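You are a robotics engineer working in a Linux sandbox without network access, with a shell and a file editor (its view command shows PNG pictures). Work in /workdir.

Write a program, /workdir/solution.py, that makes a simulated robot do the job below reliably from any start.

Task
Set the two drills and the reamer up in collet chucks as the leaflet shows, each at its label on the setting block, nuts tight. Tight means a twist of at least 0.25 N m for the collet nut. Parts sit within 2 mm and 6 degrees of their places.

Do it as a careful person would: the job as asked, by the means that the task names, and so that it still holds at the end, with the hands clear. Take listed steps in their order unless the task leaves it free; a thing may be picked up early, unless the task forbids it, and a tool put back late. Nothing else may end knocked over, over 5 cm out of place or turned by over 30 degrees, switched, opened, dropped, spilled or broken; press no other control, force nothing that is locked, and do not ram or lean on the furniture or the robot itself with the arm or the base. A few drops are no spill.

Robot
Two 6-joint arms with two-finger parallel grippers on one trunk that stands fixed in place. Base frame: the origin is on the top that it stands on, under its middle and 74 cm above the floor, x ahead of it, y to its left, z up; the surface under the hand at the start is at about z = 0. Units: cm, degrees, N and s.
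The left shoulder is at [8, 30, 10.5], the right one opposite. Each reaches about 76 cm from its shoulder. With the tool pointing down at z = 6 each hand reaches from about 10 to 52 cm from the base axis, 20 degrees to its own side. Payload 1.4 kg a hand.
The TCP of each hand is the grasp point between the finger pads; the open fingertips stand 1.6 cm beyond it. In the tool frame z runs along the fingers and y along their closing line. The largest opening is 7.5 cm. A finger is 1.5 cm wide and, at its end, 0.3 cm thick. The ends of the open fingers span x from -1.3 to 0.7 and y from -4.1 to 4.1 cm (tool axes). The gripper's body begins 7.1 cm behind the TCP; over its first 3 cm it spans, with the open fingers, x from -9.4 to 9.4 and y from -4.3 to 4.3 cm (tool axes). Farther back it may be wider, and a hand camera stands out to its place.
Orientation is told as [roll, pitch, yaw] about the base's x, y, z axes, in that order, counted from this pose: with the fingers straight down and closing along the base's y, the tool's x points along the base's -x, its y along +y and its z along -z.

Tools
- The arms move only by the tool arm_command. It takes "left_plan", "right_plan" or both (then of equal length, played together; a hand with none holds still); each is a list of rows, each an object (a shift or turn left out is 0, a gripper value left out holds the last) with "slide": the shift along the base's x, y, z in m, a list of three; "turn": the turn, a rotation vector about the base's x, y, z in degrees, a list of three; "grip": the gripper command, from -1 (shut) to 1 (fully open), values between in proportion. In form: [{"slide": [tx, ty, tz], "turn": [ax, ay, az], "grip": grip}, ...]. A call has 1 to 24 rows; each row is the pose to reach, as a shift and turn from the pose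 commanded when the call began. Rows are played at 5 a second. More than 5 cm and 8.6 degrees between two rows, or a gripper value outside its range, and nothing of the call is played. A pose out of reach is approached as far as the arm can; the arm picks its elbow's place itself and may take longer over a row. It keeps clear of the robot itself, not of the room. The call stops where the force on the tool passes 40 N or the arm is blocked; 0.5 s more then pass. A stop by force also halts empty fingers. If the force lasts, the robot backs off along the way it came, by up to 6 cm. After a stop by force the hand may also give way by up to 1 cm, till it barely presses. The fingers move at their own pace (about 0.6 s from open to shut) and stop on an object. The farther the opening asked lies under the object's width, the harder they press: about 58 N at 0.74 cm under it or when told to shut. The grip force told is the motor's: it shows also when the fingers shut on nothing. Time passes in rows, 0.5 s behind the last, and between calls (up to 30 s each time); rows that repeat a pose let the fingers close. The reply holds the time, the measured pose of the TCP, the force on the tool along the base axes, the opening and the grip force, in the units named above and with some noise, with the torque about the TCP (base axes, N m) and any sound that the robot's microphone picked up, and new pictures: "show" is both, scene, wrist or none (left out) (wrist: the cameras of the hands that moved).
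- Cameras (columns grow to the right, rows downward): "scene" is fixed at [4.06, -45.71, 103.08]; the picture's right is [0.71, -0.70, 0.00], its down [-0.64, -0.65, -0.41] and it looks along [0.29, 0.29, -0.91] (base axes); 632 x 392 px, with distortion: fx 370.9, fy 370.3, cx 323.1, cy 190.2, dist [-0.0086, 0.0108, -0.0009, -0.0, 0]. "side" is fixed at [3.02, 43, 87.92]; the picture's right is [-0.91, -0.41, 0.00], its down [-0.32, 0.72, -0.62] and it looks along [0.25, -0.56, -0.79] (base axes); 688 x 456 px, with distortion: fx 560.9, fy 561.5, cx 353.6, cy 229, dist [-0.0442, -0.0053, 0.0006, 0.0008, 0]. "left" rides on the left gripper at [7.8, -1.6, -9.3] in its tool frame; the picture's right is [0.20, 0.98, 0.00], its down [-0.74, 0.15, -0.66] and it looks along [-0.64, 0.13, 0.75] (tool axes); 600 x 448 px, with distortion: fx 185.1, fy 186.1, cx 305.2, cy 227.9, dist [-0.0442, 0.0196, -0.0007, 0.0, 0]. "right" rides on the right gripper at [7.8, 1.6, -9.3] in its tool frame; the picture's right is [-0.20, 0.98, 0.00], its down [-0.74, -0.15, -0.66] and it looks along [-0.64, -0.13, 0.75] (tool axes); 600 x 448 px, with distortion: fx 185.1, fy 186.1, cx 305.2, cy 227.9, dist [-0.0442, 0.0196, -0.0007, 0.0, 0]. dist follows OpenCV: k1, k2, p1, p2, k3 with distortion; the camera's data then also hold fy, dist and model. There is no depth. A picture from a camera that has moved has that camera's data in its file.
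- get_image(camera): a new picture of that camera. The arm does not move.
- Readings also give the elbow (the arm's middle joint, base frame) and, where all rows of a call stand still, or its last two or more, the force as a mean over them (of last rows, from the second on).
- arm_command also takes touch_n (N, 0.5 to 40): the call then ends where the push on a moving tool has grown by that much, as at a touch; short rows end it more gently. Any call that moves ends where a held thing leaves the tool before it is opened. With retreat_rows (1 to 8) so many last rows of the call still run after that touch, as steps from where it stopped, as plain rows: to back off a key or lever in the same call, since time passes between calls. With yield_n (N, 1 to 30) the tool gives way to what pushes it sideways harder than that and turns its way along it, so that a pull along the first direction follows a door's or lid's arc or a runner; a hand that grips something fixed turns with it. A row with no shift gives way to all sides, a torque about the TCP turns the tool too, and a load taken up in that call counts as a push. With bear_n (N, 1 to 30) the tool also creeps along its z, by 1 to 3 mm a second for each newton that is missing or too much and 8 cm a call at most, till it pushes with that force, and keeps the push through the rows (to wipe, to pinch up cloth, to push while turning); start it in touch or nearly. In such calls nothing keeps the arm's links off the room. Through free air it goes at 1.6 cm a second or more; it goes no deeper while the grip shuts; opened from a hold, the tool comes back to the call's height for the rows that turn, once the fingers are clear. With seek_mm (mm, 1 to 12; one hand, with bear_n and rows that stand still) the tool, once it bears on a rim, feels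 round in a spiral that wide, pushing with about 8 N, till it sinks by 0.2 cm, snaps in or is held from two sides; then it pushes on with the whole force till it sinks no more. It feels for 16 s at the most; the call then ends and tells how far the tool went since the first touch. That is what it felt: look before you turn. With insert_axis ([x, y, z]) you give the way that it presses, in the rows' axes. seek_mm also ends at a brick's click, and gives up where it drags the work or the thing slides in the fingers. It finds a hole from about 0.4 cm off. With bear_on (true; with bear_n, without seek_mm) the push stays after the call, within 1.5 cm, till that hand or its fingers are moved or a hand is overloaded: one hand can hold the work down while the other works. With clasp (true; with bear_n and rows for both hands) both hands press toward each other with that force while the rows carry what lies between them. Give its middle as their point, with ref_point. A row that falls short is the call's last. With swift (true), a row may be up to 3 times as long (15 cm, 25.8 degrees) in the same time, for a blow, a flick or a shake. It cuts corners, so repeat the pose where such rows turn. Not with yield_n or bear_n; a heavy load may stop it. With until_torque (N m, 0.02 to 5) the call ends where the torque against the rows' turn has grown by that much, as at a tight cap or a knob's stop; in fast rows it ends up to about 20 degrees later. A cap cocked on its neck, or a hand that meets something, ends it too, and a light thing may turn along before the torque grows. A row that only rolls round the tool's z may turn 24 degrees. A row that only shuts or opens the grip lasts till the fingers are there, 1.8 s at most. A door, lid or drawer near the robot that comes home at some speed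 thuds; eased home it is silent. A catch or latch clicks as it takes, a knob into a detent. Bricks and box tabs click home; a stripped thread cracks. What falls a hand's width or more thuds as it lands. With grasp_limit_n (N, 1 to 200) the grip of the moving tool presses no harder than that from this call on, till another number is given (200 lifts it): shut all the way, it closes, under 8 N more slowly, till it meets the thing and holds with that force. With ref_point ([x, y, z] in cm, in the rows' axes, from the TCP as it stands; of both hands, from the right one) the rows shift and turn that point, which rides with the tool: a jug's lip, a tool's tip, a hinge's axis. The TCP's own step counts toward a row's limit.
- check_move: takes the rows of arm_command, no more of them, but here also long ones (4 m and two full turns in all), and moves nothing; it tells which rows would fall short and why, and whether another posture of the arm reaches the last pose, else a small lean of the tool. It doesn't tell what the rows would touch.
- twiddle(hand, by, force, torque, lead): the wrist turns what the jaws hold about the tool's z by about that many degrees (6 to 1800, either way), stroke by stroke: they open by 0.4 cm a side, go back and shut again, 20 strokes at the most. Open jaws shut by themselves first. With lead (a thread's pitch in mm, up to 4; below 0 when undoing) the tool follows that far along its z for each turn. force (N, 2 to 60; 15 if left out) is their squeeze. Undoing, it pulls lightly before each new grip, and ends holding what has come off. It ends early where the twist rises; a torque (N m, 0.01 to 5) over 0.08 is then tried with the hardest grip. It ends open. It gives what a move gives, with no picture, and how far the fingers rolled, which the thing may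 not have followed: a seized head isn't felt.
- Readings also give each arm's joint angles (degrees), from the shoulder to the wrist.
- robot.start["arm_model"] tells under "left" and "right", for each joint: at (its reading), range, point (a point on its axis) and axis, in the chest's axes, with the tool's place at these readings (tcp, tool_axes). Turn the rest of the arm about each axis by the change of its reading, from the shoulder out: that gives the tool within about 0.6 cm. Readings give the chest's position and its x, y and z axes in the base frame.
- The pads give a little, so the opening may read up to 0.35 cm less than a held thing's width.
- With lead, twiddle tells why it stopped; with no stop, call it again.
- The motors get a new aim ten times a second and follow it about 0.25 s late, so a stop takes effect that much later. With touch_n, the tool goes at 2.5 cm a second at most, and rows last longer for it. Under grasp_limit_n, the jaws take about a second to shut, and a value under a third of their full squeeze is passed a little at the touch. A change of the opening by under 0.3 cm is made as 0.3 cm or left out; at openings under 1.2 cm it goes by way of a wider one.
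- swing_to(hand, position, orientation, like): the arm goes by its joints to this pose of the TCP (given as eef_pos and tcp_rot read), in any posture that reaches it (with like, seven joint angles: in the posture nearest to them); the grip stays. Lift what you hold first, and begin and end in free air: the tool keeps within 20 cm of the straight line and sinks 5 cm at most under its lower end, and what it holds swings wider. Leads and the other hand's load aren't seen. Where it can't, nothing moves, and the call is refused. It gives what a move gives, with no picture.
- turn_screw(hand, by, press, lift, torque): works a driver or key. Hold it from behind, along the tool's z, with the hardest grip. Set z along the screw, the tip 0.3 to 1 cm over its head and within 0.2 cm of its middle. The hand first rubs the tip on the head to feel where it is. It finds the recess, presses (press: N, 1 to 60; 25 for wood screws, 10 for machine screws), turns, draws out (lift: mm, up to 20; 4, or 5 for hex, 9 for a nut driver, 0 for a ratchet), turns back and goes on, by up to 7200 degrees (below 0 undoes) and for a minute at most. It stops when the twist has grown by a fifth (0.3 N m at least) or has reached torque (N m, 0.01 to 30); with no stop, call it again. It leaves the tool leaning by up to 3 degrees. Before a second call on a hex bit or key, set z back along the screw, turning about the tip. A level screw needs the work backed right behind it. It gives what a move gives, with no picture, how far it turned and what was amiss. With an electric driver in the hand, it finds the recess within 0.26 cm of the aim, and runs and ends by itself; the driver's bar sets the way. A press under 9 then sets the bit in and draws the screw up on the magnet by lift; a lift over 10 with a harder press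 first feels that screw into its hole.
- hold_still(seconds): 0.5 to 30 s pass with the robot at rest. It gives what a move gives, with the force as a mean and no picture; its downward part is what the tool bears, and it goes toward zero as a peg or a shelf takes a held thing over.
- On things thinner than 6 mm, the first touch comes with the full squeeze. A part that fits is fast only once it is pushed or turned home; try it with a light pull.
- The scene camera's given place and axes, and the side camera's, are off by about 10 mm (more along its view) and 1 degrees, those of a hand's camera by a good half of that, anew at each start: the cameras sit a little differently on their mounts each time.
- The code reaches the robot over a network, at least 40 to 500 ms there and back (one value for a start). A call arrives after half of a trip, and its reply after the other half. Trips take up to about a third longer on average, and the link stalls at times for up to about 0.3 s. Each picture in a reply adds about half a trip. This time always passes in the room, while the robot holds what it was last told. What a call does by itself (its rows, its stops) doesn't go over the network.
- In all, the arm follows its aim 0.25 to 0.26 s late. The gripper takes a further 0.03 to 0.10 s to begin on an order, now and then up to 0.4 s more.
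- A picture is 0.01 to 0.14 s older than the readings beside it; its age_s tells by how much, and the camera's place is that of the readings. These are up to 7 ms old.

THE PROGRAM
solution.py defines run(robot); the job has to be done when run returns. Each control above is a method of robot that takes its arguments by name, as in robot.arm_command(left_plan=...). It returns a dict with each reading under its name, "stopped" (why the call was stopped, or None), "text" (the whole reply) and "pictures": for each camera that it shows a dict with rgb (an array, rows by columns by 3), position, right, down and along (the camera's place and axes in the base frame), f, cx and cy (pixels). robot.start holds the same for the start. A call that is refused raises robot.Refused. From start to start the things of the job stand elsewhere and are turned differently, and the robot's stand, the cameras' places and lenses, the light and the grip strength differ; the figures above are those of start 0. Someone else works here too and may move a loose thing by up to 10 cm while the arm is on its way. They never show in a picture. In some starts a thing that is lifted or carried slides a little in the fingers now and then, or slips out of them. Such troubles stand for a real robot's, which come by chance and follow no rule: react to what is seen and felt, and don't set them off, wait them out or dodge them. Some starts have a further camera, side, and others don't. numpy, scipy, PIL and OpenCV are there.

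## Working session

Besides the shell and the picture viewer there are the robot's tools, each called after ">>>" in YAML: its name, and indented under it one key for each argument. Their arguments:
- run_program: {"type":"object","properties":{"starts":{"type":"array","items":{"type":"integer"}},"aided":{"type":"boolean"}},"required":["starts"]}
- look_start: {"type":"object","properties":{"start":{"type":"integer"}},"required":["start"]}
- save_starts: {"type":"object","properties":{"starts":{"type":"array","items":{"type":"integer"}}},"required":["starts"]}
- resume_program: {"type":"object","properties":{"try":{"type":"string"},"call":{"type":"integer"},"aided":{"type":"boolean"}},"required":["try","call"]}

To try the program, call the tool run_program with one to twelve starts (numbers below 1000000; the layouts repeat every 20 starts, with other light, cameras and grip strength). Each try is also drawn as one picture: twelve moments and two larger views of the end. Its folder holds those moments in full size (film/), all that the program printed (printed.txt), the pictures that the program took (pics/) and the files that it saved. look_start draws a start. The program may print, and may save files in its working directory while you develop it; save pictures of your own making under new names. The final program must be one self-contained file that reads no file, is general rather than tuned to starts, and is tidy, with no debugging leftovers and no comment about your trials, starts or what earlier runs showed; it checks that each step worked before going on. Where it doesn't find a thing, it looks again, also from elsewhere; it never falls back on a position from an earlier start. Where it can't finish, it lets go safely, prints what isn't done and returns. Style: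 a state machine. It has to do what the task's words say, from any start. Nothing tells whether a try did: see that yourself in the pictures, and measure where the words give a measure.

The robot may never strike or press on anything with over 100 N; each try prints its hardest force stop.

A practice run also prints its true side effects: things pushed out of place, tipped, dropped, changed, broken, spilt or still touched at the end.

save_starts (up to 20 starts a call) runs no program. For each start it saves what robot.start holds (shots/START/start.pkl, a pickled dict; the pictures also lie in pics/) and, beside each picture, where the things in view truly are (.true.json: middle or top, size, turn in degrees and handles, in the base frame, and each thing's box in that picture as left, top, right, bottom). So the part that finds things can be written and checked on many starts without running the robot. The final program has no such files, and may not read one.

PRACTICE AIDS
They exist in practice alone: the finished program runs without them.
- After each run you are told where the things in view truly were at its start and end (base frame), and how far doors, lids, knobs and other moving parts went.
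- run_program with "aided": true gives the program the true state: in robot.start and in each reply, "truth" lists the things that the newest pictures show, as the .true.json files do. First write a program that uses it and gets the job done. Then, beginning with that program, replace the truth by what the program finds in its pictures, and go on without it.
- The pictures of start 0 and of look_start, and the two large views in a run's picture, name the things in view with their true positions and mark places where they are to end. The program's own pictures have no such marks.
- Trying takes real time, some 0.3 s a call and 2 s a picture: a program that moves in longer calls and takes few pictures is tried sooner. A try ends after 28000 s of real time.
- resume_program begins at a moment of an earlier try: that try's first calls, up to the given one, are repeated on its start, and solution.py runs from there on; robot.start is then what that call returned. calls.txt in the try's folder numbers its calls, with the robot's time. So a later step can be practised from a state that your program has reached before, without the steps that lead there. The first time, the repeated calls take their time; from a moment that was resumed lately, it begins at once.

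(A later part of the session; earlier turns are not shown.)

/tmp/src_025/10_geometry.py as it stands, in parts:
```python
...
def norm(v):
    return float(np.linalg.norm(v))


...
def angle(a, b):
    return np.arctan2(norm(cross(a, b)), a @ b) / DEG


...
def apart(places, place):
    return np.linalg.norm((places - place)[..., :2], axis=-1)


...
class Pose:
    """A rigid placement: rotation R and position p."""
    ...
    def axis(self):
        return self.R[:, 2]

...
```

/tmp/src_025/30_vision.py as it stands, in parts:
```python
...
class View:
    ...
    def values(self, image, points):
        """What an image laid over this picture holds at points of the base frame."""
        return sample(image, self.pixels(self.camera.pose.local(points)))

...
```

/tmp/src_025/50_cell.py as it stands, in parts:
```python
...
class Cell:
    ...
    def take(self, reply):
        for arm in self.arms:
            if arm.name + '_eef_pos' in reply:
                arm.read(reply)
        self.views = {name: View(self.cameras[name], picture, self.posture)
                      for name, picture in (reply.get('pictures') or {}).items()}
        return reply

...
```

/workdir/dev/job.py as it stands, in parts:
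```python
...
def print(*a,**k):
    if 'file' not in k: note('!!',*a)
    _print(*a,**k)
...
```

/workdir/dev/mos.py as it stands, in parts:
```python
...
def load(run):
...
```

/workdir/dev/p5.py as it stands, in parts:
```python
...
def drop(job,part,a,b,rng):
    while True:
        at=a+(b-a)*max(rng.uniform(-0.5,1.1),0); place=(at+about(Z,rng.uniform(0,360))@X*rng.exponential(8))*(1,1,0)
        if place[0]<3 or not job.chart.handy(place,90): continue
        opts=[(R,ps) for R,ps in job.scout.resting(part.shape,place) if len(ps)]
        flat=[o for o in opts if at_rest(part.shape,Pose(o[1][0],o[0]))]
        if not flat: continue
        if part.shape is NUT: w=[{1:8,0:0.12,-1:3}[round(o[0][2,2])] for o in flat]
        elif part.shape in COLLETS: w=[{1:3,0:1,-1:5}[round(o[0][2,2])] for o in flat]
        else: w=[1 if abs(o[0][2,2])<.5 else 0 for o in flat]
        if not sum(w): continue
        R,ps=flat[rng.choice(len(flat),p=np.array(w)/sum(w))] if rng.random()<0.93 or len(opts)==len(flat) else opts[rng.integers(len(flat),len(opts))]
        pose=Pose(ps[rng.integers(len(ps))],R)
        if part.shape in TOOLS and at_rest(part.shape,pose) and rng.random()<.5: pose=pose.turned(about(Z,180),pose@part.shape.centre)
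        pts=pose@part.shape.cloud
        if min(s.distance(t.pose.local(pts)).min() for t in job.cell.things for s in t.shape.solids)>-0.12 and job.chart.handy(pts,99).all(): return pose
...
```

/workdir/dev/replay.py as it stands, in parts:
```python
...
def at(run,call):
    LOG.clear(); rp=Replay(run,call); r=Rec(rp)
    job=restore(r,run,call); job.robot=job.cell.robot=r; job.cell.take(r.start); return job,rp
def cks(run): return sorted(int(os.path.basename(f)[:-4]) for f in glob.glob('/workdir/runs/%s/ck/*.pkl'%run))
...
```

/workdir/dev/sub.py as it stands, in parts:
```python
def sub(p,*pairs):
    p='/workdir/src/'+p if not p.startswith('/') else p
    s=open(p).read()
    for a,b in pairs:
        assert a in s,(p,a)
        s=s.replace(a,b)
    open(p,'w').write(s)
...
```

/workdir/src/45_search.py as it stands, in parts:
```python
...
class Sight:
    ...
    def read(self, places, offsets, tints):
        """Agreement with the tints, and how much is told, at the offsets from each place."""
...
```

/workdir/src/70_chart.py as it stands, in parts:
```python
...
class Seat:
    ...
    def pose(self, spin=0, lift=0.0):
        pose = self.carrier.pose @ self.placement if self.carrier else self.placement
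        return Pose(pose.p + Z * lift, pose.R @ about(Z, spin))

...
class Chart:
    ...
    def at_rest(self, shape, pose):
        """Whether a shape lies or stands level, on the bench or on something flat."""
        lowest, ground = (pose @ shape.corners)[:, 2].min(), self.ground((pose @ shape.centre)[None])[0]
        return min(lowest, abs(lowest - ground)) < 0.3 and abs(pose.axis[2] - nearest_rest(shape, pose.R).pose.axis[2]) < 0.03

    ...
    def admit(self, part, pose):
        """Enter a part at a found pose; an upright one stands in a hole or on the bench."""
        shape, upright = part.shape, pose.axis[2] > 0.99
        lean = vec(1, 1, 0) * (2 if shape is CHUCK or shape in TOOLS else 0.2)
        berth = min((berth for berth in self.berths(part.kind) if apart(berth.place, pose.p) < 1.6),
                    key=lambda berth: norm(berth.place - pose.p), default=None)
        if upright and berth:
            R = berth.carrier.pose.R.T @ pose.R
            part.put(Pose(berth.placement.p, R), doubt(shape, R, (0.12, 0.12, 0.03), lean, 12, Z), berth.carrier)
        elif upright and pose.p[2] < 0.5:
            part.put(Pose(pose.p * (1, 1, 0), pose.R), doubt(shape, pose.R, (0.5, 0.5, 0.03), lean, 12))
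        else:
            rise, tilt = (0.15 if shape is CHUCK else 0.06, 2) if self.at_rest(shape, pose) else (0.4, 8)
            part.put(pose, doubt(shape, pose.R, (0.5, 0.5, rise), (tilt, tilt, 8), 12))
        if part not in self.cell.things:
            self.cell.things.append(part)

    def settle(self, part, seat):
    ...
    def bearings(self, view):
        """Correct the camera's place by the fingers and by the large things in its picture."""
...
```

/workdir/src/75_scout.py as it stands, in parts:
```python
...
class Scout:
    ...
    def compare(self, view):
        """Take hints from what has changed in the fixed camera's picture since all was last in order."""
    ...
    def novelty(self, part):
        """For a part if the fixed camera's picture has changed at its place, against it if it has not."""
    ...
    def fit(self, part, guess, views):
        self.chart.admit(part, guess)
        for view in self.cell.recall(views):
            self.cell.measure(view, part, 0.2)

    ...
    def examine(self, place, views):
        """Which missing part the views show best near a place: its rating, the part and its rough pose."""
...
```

```bash
cd /workdir; python3 - <<'E'
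exec(open('dev/sub.py').read())
sub('70_chart.py',('''        shape, upright = part.shape, pose.axis[2] > 0.99
''','''        shape, upright = part.shape, pose.axis[2] > 0.99
        self.cell.things = [thing for thing in self.cell.things if thing is not part]
'''),('''        if part not in self.cell.things:
            self.cell.things.append(part)
''','''        self.cell.things.append(part)
'''))
sub('/workdir/dev/p5.py',("at_rest(part.shape,Pose(o[1][0],o[0]))]","job.chart.at_rest(part.shape,Pose(o[1][0],o[0])) and o[1][0][2]<4 and (Pose(o[1][0],o[0])@part.shape.corners)[:,2].min()<0.3]"),("and at_rest(part.shape,pose)","and job.chart.at_rest(part.shape,pose)"))
E
cat > dev/nv.py <<'E'
# nv.py RUN least : novelty for logged examinations of an old run
exec(open('/workdir/dev/replay.py').read())
import re
def rebuilt(run,call):
    L=load(run); notes=open('/workdir/runs/%s/notes.txt'%run).read()
    ins=max(int(c) for c in re.findall(r'\[(\d+)\] == INSPECT',notes) if int(c)<call)
    scenes=[i for i in range(1,call) if list(L[i][2].get('pictures') or {})==['scene']]
    first=min(int(c) for c in re.findall(r'\[(\d+)\] == APPROACH',notes))
    mask=vars(at(run,min(c for c in cks(run) if c>first))[0].chart)['overview'][1]
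    job,rp=at(run,ins); cell=job.cell; sc=job.scout
    def view(i):
        o=L[i][2]; j=max(k for k in range(i+1) if 'left_eef_pos' in L[k][2]); cell.take(dict(L[j][2],pictures=o['pictures'])); return list(cell.views.values())[0]
    sc.views=[]; sc.hints=[]
    if call>first:
        job.chart.overviews=[(view(scenes[0]),mask)]; sc.compare(view(scenes[-1]))
    views=[job.chart.bearings(view(i)) for i in range(ins+1,call+1) if L[i][2].get('pictures')]
    return job,views,L
if __name__=='__main__':
  for run in sys.argv[2:]:
    notes=open('/workdir/runs/%s/notes.txt'%run).read(); done=[]
    for c,place,rating,name,where in re.findall(r'\[(\d+)\]   examine \[([^\]]*)\] \d (\S+) ([a-z ]+) \[([^\]]*)\]',notes):
        c=int(c); place=np.array(place.split(),float); where=np.array(where.split(),float)
        if float(rating)<float(sys.argv[1]) or sum(n==name and norm(w-where)<4 for n,w in done)>=2: continue
        done.append((name,where))
        job,views,L=rebuilt(run,c); sc=job.scout
        if sc.change is None or not job.chart.missing: continue
        r,part,guess=sc.examine(place,views); sc.fit(part,guess,views)
        T=[t for t in next(o['truth'] for n,k,o in L[c::-1] if o.get('truth') and any(t['name'].endswith(part.name) for t in o['truth'])) if t['name'].endswith(part.name)]
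        print(run[-3:],c,part.name,part.centre,'tilt %.0f'%angle(part.pose.axis,Z),'was',rating,'now %.2f'%r,'nov',np.round(sc.novelty(part),2),'off %.1f'%min(norm(part.centre-t['centre']) for t in T),'hint',[round(float(apart(h,part.centre))) for h in sc.hints],flush=True)
E
(timeout 575 python3 dev/nv.py -0.16 025_start144 > /tmp/nva.txt 2>&1) & timeout 575 python3 dev/nv.py -0.16 025_start141 025_start149 025_start150 > /tmp/nvb.txt 2>&1; wait; cat /tmp/nva.txt /tmp/nvb.txt
```

```text
144 25 chuck [ 38.48 -24.81   2.31] tilt 91 was 0.2 now 0.26 nov [1. 1.] off 0.4 hint [2, 4, 21, 27]
144 62 chuck [42.56  7.33  6.65] tilt 89 was 0.1 now 0.25 nov [0.99 0.55] off 0.5 hint [3, 11, 36, 30, 30]
144 68 chuck [42.62  7.09  6.63] tilt 90 was 0.3 now 0.37 nov [0.99 0.55] off 0.3 hint [3, 11, 36, 30, 30]
144 94 chuck [ 22.46 -13.34   2.06] tilt 90 was 0.11 now 0.17 nov [1. 1.] off 0.6 hint [2, 22, 5, 19, 32]
144 99 chuck [ 22.3 -13.4   2.2] tilt 91 was 0.17 now 0.22 nov [1. 1.] off 0.5 hint [2, 22, 5, 19, 32]
144 264 medium collet [ 24.36 -39.43   1.12] tilt 79 was 0.45 now 0.45 nov [0.99 0.19] off 0.5 hint [47, 40, 1, 28, 13]
144 303 small collet [ 38.58 -21.7    1.75] tilt 179 was 0.15 now 0.34 nov [1. 1.] off 0.3 hint [1, 25, 18, 11, 21]
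144 308 small collet [ 38.61 -21.74   1.75] tilt 179 was 0.2 now 0.34 nov [1. 1.] off 0.3 hint [1, 25, 18, 11, 21]
144 518 large collet [30.99 -9.19  9.21] tilt 0 was 0.15 now 0.14 nov [0.18 0.  ] off 0.3 hint [32, 17, 12, 38, 31]
144 523 large collet [30.98 -9.17  9.21] tilt 0 was 0.16 now 0.16 nov [0.2 0. ] off 0.3 hint [32, 17, 12, 38, 31]
144 537 reamer [ 29.35 -38.01   2.07] tilt 91 was -0.1 now -0.02 nov [1. 1.] off 0.4 hint [3, 11, 44, 37, 13]
144 539 reamer [ 29.42 -37.87   2.08] tilt 90 was -0.13 now -0.00 nov [1. 1.] off 0.5 hint [2, 10, 43, 36, 13]
144 594 reamer [ 51.16 -63.66   0.5 ] tilt 92 was 0.09 now 0.09 nov [0.17 1.  ] off 33.4 hint [35, 26, 68, 61, 20]
144 596 reamer [ 50.87 -63.54   0.54] tilt 92 was -0.06 now -0.12 nov [0.17 1.  ] off 33.2 hint [35, 26, 67, 60, 19]
144 693 reamer [ 56.82 -68.23   0.51] tilt 91 was -0.01 now -0.01 nov [0.94 1.  ] off 40.6 hint [42, 33, 73, 66, 28]
144 708 reamer [ 28.93 -50.61   1.96] tilt 90 was -0.12 now -0.17 nov [0.71 1.  ] off 12.2 hint [15, 15, 56, 49, 12]
144 721 reamer [ 56.87 -68.24   0.5 ] tilt 91 was -0.07 now -0.06 nov [0.92 1.  ] off 40.7 hint [42, 33, 4, 73, 66]
144 736 reamer [ 55.95 -71.54   0.5 ] tilt 90 was -0.15 now -0.17 nov [0.95 1.  ] off 42.6 hint [44, 36, 7, 76, 69]
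144 750 reamer [ 9.19 51.21  0.52] tilt 91 was -0.05 now -0.03 nov [0.12 0.58] off 91.8 hint [89, 96, 126, 58, 64]
144 753 reamer [ 4.97 51.21  0.51] tilt 90 was 0.04 now 0.03 nov [0.1  0.19] off 92.9 hint [90, 97, 128, 61, 66]
144 968 reamer [ 55.68 -72.58   0.49] tilt 91 was -0.07 now -0.07 nov [0.94 0.98] off 43.2 hint [45, 36, 8, 77, 70]
144 1077 reamer [10.17 54.9   0.51] tilt 89 was -0.16 now -0.16 nov [0.04 0.1 ] off 95.3 hint [93, 99, 129, 61, 67]
141 58 chuck [44.79 -7.59  1.91] tilt 90 was 0.54 now 0.52 nov [1. 1.] off 0.9 hint [0, 48, 6, 27, 6]
141 72 chuck [50.97 -9.67  2.23] tilt 90 was 0.12 now 0.17 nov [1. 1.] off 0.6 hint [1, 7, 54, 6, 31]
141 76 chuck [51.01 -9.59  2.32] tilt 90 was 0.18 now 0.27 nov [1. 1.] off 0.5 hint [1, 7, 54, 6, 31]
141 193 medium collet [ 11.6  -31.91   1.11] tilt 81 was 0.22 now 0.21 nov [0.93 0.21] off 0.4 hint [59, 53, 2, 50, 58]
141 211 small collet [ 36.97 -29.79   1.9 ] tilt 173 was 0.19 now 0.21 nov [1.   0.81] off 0.3 hint [1, 36, 29, 31, 38]
141 229 large collet [ 16.94 -15.08   1.11] tilt 81 was 0.3 now 0.32 nov [1. 1.] off 0.4 hint [0, 49, 45, 38, 46]
141 260 small collet [ 37.02 -29.6    1.76] tilt 179 was 0.25 now 0.39 nov [0.99 0.79] off 0.2 hint [1, 36, 29, 31, 37]
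149 31 chuck [32.12 -5.36  2.04] tilt 90 was 0.28 now 0.27 nov [1.  0.9] off 0.8 hint [2, 12, 12, 4, 15]
149 62 chuck [ 39.53 -23.5    1.8 ] tilt 90 was 0.5 now 0.50 nov [1. 1.] off 0.8 hint [3, 22, 3, 19, 16]
149 162 small collet [ 31.66 -31.8    1.1 ] tilt 80 was 0.33 now 0.33 nov [1. 1.] off 0.9 hint [0, 30, 34, 24, 31]
149 221 reamer [ 10.57 -47.15   0.52] tilt 90 was 0.45 now 0.45 nov [0.99 0.59] off 0.6 hint [2, 54, 58, 47, 52]
149 274 twist drill [ 25.71 -23.76  11.65] tilt 1 was 0.26 now 0.34 nov [0.96 0.01] off 0.8 hint [27, 30, 19, 24, 35]
149 301 spot drill [ 26.   -15.26  11.55] tilt 0 was 0.43 now 0.50 nov [0.39 0.  ] off 0.9 hint [21, 23, 13, 17, 27]
149 320 nut [31.66  4.46  2.12] tilt 125 was 0.23 now 0.23 nov [1.   0.97] off 1.1 hint [1, 12, 17, 10, 9]
149 335 nut [28.51  2.35  2.07] tilt 92 was 0.41 now 0.38 nov [1.  0.8] off 0.8 hint [18, 14, 14, 8, 1]
149 793 nut [ 26.23 -32.23  12.05] tilt 179 was 0.06 now 0.06 nov [0.97 0.12] off 0.9 hint [33, 38, 42, 31, 26]
149 799 nut [ 26.23 -32.18  12.04] tilt 179 was 0.18 now 0.19 nov [0.97 0.13] off 0.8 hint [33, 38, 42, 31, 26]
150 27 chuck [ 29.76 -22.29   7.1 ] tilt 71 was -0.05 now 0.10 nov [1. 1.] off 0.4 hint [1, 5, 6]
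150 33 chuck [ 30.14 -22.44   7.22] tilt 72 was 0.0 now -0.02 nov [1. 1.] off 0.2 hint [1, 6, 6]
150 103 medium collet [ 28.02 -40.58   1.1 ] tilt 79 was 0.34 now 0.33 nov [1.  0.9] off 0.3 hint [0, 46, 61, 28]
150 113 medium collet [ 28.09 -40.66   1.1 ] tilt 82 was 0.33 now 0.33 nov [1.   0.89] off 0.3 hint [0, 46, 61, 28]
150 176 large collet [ 35.75 -15.28   1.85] tilt 3 was 0.27 now 0.27 nov [1. 1.] off 0.2 hint [0, 20, 27, 34]
150 247 spot drill [ 46.58 -36.58   0.58] tilt 91 was 0.5 now 0.49 nov [1. 1.] off 0.2 hint [3, 3, 9, 18, 11]
150 312 nut [ 31.24 -22.09   6.86] tilt 29 was 0.02 now 0.01 nov [1.   0.45] off 0.2 hint [1, 28, 25, 25, 33]
150 388 nut [ 20.54 -22.02   1.3 ] tilt 178 was 0.59 now 0.59 nov [1. 1.] off 0.2 hint [0, 38, 36, 35, 43]
150 546 nut [ 31.05 -22.12   6.89] tilt 27 was -0.01 now -0.01 nov [1.   0.41] off 0.2 hint [2, 28, 26, 25, 33]
150 554 nut [  3.55 -34.98   9.6 ] tilt 117 was -0.15 now -0.16 nov [0. 0.] off 28.7 hint [32, 51, 55, 51, 57]
150 595 nut [ 52.75 -59.81   2.04] tilt 89 was -0.13 now -0.13 nov [0.34 1.  ] off 40.6 hint [42, 22, 38, 30, 24]
150 638 nut [34.27 50.84  2.04] tilt 87 was -0.07 now -0.05 nov [0.23 0.2 ] off 69.4 hint [137, 143, 73, 91, 76]
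150 667 nut [ 51.75 -60.96   2.04] tilt 91 was -0.14 now -0.14 nov [0.29 1.  ] off 41.0 hint [43, 24, 39, 31, 26]
150 685 nut [ 50.61 -68.64   2.03] tilt 90 was -0.13 now -0.12 nov [0.36 1.  ] off 47.2 hint [50, 32, 47, 39, 33]
150 729 nut [38.52 50.86  2.04] tilt 86 was 0.01 now 0.01 nov [0. 0.] off 69.7 hint [138, 144, 74, 90, 75]
150 895 nut [ 50.2  -71.13   1.99] tilt 90 was -0.16 now -0.16 nov [0.27 1.  ] off 49.2 hint [52, 34, 50, 41, 37]
```

```bash
cd /workdir && wc -l src/* && cat src/75_scout.py
```

```text
   239 src/10_geometry.py
   356 src/20_shapes.py
   212 src/30_vision.py
   160 src/40_belief.py
   202 src/45_search.py
   216 src/50_cell.py
   139 src/60_paths.py
   205 src/70_chart.py
   246 src/75_scout.py
   342 src/80_plans.py
   472 src/90_job.py
  2789 total
# ---------------------------------------------------------------- finding things in the pictures

def within_reach(places):
    return places[np.min([np.linalg.norm(places - foot(side), axis=1) for side in SIDES.values()], 0) < 64]


def detail(image):
    """How much each pixel stands out from its surroundings."""
    return np.linalg.norm(image - cv2.GaussianBlur(image, (0, 0), 6), axis=2)


def blotches(details):
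    return cv2.GaussianBlur(np.clip(details - 0.1, 0, 0.3), (0, 0), 3)


STANDING_TOOL = 0.48    # the support from which a tool is taken to stand in a known hole
BENCH = within_reach(grid((2, 68), (-92, 70), 0.6))
WIDE_BENCH = grid((14, 74), (-68, 40), 1.2)
FIXTURES = {LEAFLET: 'leaflet', TOOL_STAND: 'tool stand', CHUCK_STAND: 'chuck stand'}


class Scout:
    """One search: the pictures taken for it, the places that hint at a part, and those looked at in vain."""

    def __init__(self, chart, lost_at=None):
        self.chart, self.cell, self.lost_at = chart, chart.cell, lost_at
        self.views, self.hints, self.refuted = [], [], []
        self.overview = self.change = None
        self.places = within_reach(grid((4, 64), (-86, 62), 2))
        self.coverage = np.zeros(len(self.places))
        self.looks = 0

    @property
    def lenience(self):
        """How far a rating may fall short; it grows as the search goes on."""
        return 0.015 * np.clip(self.looks + len(self.refuted) - 4, 0, 10)

    def handy(self, places):
        """Which places are worth searching; their ring widens with every look."""
        return self.chart.handy(places, 53 + 2 * self.looks) if self.chart.block else True

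    def fresh(self, places):
        """Which of these have not been looked at in vain."""
        refuted = [apart(places, place) > 3 for place, margin in self.refuted if margin <= -self.lenience]
        return np.all([self.handy(places), *refuted], 0)

    def add(self, view):
        self.views = [*self.views[:9], *self.views[9:][-5:], self.chart.bearings(view)]
        told = Sight(self.cell, view).read(self.places + Z, np.zeros((1, 3)), np.array([RED]))[:, 0, 1]
        self.coverage += told ** 3

    def uncovered(self, view):
        """The pixels of a picture that show neither an arm nor a known part."""
        others = [thing for thing in self.cell.things if thing not in self.chart.parts]
        return 1 - view.spread(self.cell.hidden(view.camera, view.ends(), others), 7)

    def compare(self, view):
        """Take hints from what has changed in the fixed camera's picture since all was last in order."""
        self.add(view)
        self.overview = view
        if not self.chart.overviews:
            return
        earlier, free = self.chart.overviews[0]
        free = free * self.uncovered(view)
        change = np.log((view.blurred(0.9) + 8) / (earlier.blurred(0.9) + 8)) * free[..., None]
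        self.change = np.dstack([cv2.dilate(np.linalg.norm(change, axis=2), np.ones((3, 3))), free])
        self.review(view, np.linalg.norm(change, axis=2) > 0.3)
        change = blotches(np.minimum(detail(change), 1.5 * detail(np.log(view.blurred(0.9) + 8))) * free)
        spots = BENCH + np.outer(self.chart.ground(BENCH) + 1, Z)
        strength = view.values(change, spots) * self.handy(spots)
        while strength.max() > 0.012 and len(self.hints) < 5:
            self.hints.append(spots[strength.argmax()])
            strength[apart(spots, self.hints[-1]) < 6] = 0

    def review(self, view, changed):
        """Forget a stand that has been moved, and what stood in it."""
        for stand in [thing for thing in self.chart.fixed.values() if thing.shape in (TOOL_STAND, CHUCK_STAND)]:
            if view.values(changed.astype(np.float32), stand.pose @ stand.shape.skin[:, :3]).mean() > 0.25:
                for part in self.chart.loose:
                    if stand.shape.solids[-1].distance(stand.pose.local(part.pose.p)) < 0.5:
                        self.chart.forget(part)
                self.chart.forget(stand)
                self.lost_at = None

    def novelty(self, part):
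        """For a part if the fixed camera's picture has changed at its place, against it if it has not."""
        if self.change is None:
            return 0.0
        points = part.pose @ part.shape.cloud
        change, free = self.overview.values(self.change, points).T
        camera = self.overview.camera
        free *= self.overview.frames(camera.pose.local(points)) & ~self.cell.behind_things(camera.pose.p, points + 0.2 * Z, [part])
        return (free * np.clip(change / 0.25, 0, 1)).sum() / (free.sum() + 1e-6), free.mean()

    def conclude(self):
        for view in self.cell.recall([self.overview]):
            self.chart.overviews.append((view, self.uncovered(view)))

    def sights(self, views):
        return [Sight(self.cell, view) for view in self.cell.recall(views)]

    def remeasure(self):
        for view in self.cell.recall(self.views):
            self.chart.bearings(view)

    def next_spot(self):
        """The part of the bench most worth a further look."""
        self.looks += 1
        centre, reach = (self.lost_at, 12) if self.lost_at is not None else (vec(28, -10, 0), 40)
        want = np.exp(-1.5 * self.coverage - apart(self.places, centre) / reach)
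        want *= (self.chart.ground(self.places) < 1) & self.handy(self.places)
        gaps = apart(self.places[:, None], self.places)
        best = (np.exp(-(gaps / 8) ** 2) @ want * np.sqrt(want)).argmax()
        self.coverage += 0.5 * np.exp(-(gaps[best] / 6) ** 2)
        return self.places[best]

    def find_fixtures(self):
        cell, fixed = self.cell, self.chart.fixed
        if BLOCK not in fixed:
            found = [(*best, view) for view in cell.recall(self.views)
                     for best in search([Sight(cell, view)], BLOCK, BENCH)]
            score, pose, view = max(found, key=lambda item: item[0], default=(0, None, None))
            if score < 0.45:
                return
            fixed[BLOCK] = cell.add('block', BLOCK, pose, spread_of((1.5, 1.5, 0.02), (0.02, 0.02, 3)))
            self.views.insert(0, self.views.pop(self.views.index(view)))
            self.remeasure()
        known = len(fixed)
        for shape, name in FIXTURES.items():
            for score, pose in search(self.sights(self.views), shape, WIDE_BENCH) if shape not in fixed else ():
                if score > 0.5:
                    fixed[shape] = cell.add(name, shape, pose, spread_of((0.8, 0.8, 0.02), (0.02, 0.02, 3)))
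                if score > 0.5 and shape is LEAFLET:
                    cell.add('wall', WALL, Pose(pose @ vec(0, 9.65, 0), fixed[BLOCK].pose.R), np.zeros(6))
        if len(fixed) > known:
            self.remeasure()

    def find_tools(self):
        """Tell the tools in their stand apart by their colours."""
        parts = [part for part in self.chart.missing if part.shape in TOOLS]
        holes = [hole.place for hole in self.chart.vacant(self.chart.holes(TOOLS[0]))]
        if parts and holes and self.lost_at is None:
            sights = self.sights(self.views)
            scores = np.array([likeness(sights, part.shape, np.eye(3), np.array(holes)) for part in parts])
            for i, j in zip(*linear_sum_assignment(-scores)):
                self.chart.admit(parts[i], Pose(holes[j]))

    def oddity(self, places):
        """The place that stands out most from the bare bench in the fixed camera's picture, and by how much."""
        spots = places + 1.5 * Z
        for view in self.cell.recall([self.overview]):
            free = 1 - view.spread(self.cell.hidden(view.camera, view.ends()), 9)
            odd = blotches(detail(np.log(view.blurred(0.9) + 8)) * free)
            at, *around = (view.values(odd, spots + way) for way in (0, *ring(6.5, 0, 16)[:, :3]))
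        strength = 5 * (at - np.max(around, 0))
        return strength.max(), spots[strength.argmax()]

    def find_parts(self):
        """Enter the parts that plainly stand upright. Gives the likeliest place for another, or None."""
        self.find_tools()
        places, leads = BENCH[self.fresh(BENCH)], []
        for kind in dict.fromkeys(part.kind for part in self.chart.missing):
            parts = [part for part in self.chart.missing if part.kind is kind]
            for score, pose in search(self.sights(self.views), kind.shape, places, len(parts) + 2):
                if parts and score > kind.least and pose.axis[2] > 0.99 and self.lost_at is None \
                        and kind not in TOOL_KINDS:
                    self.chart.admit(parts.pop(), pose)
                elif parts:
                    leads.append((min(score / kind.least, 1.5), pose @ kind.shape.centre))
        least = np.clip(0.35 + 0.15 * (len(self.refuted) - self.looks), 0.25, 0.9)
        leads = [lead for lead in (*leads, self.oddity(places)) if lead[0] > least] + [(0.3, hint) for hint in self.hints]
        if self.lost_at is not None:
            below = self.lost_at * (1, 1, 0)
            leads.append((0.7, below + Z * (self.chart.ground(below[None])[0] + 1)))
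            leads = [(worth + 1.2 * any(apart(hint, place) < 5 for hint in self.hints) - apart(below, place) / 40, place)
                     for worth, place in leads]
        leads = [lead for lead in leads if self.chart.missing and self.fresh(lead[1])]
        return max(leads, key=lambda lead: lead[0])[1] if leads else None

    def resting(self, shape, place):
        """For each way that a shape can be turned, the places near a spot where it would stay so."""
        ground = self.chart.ground(grid((-12, 12), (-12, 12), 0.25) + place).reshape(97, 97)
        props = cv2.dilate(ground, np.ones((5, 5)))
        shifts = grid((-3.6, 3.6), (-3.6, 3.6), 0.3)
        points = np.vstack([shape.corners, shape.cloud[::len(shape.cloud) // 80 + 1]]) - shape.centre
        turns = [about(Z, yaw) @ rest.pose.R for rest in RESTS[shape]
                 for yaw in range(0, rest.yaws.stop, max(rest.yaws.step // 2, 1))]
        ways = [way for way in sphere(1500) if 0 < way[2] < 0.9] if shape in TOOLS else sphere(300)
        for i, R in enumerate(turns + [turning(Z, way) for way in ways if ground[16:-16, 16:-16].any()]):
            cloud, places = points @ R.T, place * (1, 1, 0) + shifts - R @ shape.centre
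            cells = tuple(np.rint((shifts[:, None, :2] + cloud[:, :2] + 12) / 0.25).astype(int).T[::-1])
            needed, level, under = ground[cells].T - cloud[:, 2], -cloud[:, 2].min(), props[cells].T
            if i < len(turns):
                yield R, places[(needed > level + 0.3).mean(1) < 0.2] + level * Z
            touching = needed.max(1)[:, None] + cloud[:, 2] - under < 0.12
            borne = (touching @ (cloud @ ring(1, 0, 8)[:, :3].T > -0.35)).all(1) & (touching * under).any(1)
            yield R, (places + np.outer(needed.max(1), Z))[borne]

    def guesses(self, sights, part, place):
        """The likeliest poses of a part near a place: at rest on something, propped up, or in a hole."""
        shape, found, chosen = part.shape, [], []
        for R, places in self.resting(shape, place):
            if len(places):
                scores = agreement(sights, shape, R, places)
                pose = Pose(places[scores.argmax()], R)
                found.append((scores.max() + 0.1 * self.chart.at_rest(shape, pose), pose))
        for _, pose in sorted(found, key=lambda item: -item[0]):
            alike = [other for other in chosen if abs(other.axis[2] - pose.axis[2]) < 0.2]
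            if len(chosen) < 7 and len(alike) < 3 and all(angle(pose.axis, other.axis) > 14 for other in alike):
                chosen.append(pose)
        berths = self.chart.vacant(self.chart.berths(part.kind), part)
        return chosen + [Pose(berth.place) for berth in berths if apart(berth.place, place) < 5]

    def fit(self, part, guess, views):
        self.chart.admit(part, guess)
        for view in self.cell.recall(views):
            self.cell.measure(view, part, 0.2)

    def rating(self, part, guess, views, sights):
        """By how much a part, fitted to all the views from a guess, passes for being there."""
        with self.cell.kalman.supposing():
            self.fit(part, guess, views)
            fits = [fit for view in self.cell.recall(views) if (fit := self.cell.align(view, part)[0])]
            support = sum(fit.support * fit.length for fit in fits) / (sum(fit.length for fit in fits) + 40)
            rating = support + agreement(sights, part.shape, part.pose.R, part.pose.p[None])[0] / 2
            needed = STANDING_TOOL if part.shape in TOOLS and part.carrier else part.kind.sure
        self.chart.forget(part)
        return rating + 0.08 * self.chart.at_rest(part.shape, guess) - needed

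    def examine(self, place, views):
        """Which missing part the views show best near a place: its rating, the part and its rough pose."""
        sights = self.sights(views)
        parts = {part.kind: part for part in self.chart.missing}.values()
        guesses = [(part, pose @ spin) for part in parts
                   for pose in self.guesses(sights, part, place) for spin in part.spins]
        rated = [(self.rating(*guess, views, sights), *guess) for guess in guesses]
        return max(rated, key=lambda item: item[0], default=(-1, None, None))

    def accept(self, part, guess, views):
        self.fit(part, guess, views)
        for view in self.cell.recall(views):
            self.chart.read_ends(view, part)
        self.hints = [hint for hint in self.hints if apart(hint, part.centre) > 6]
        self.chart.seated(part)
```

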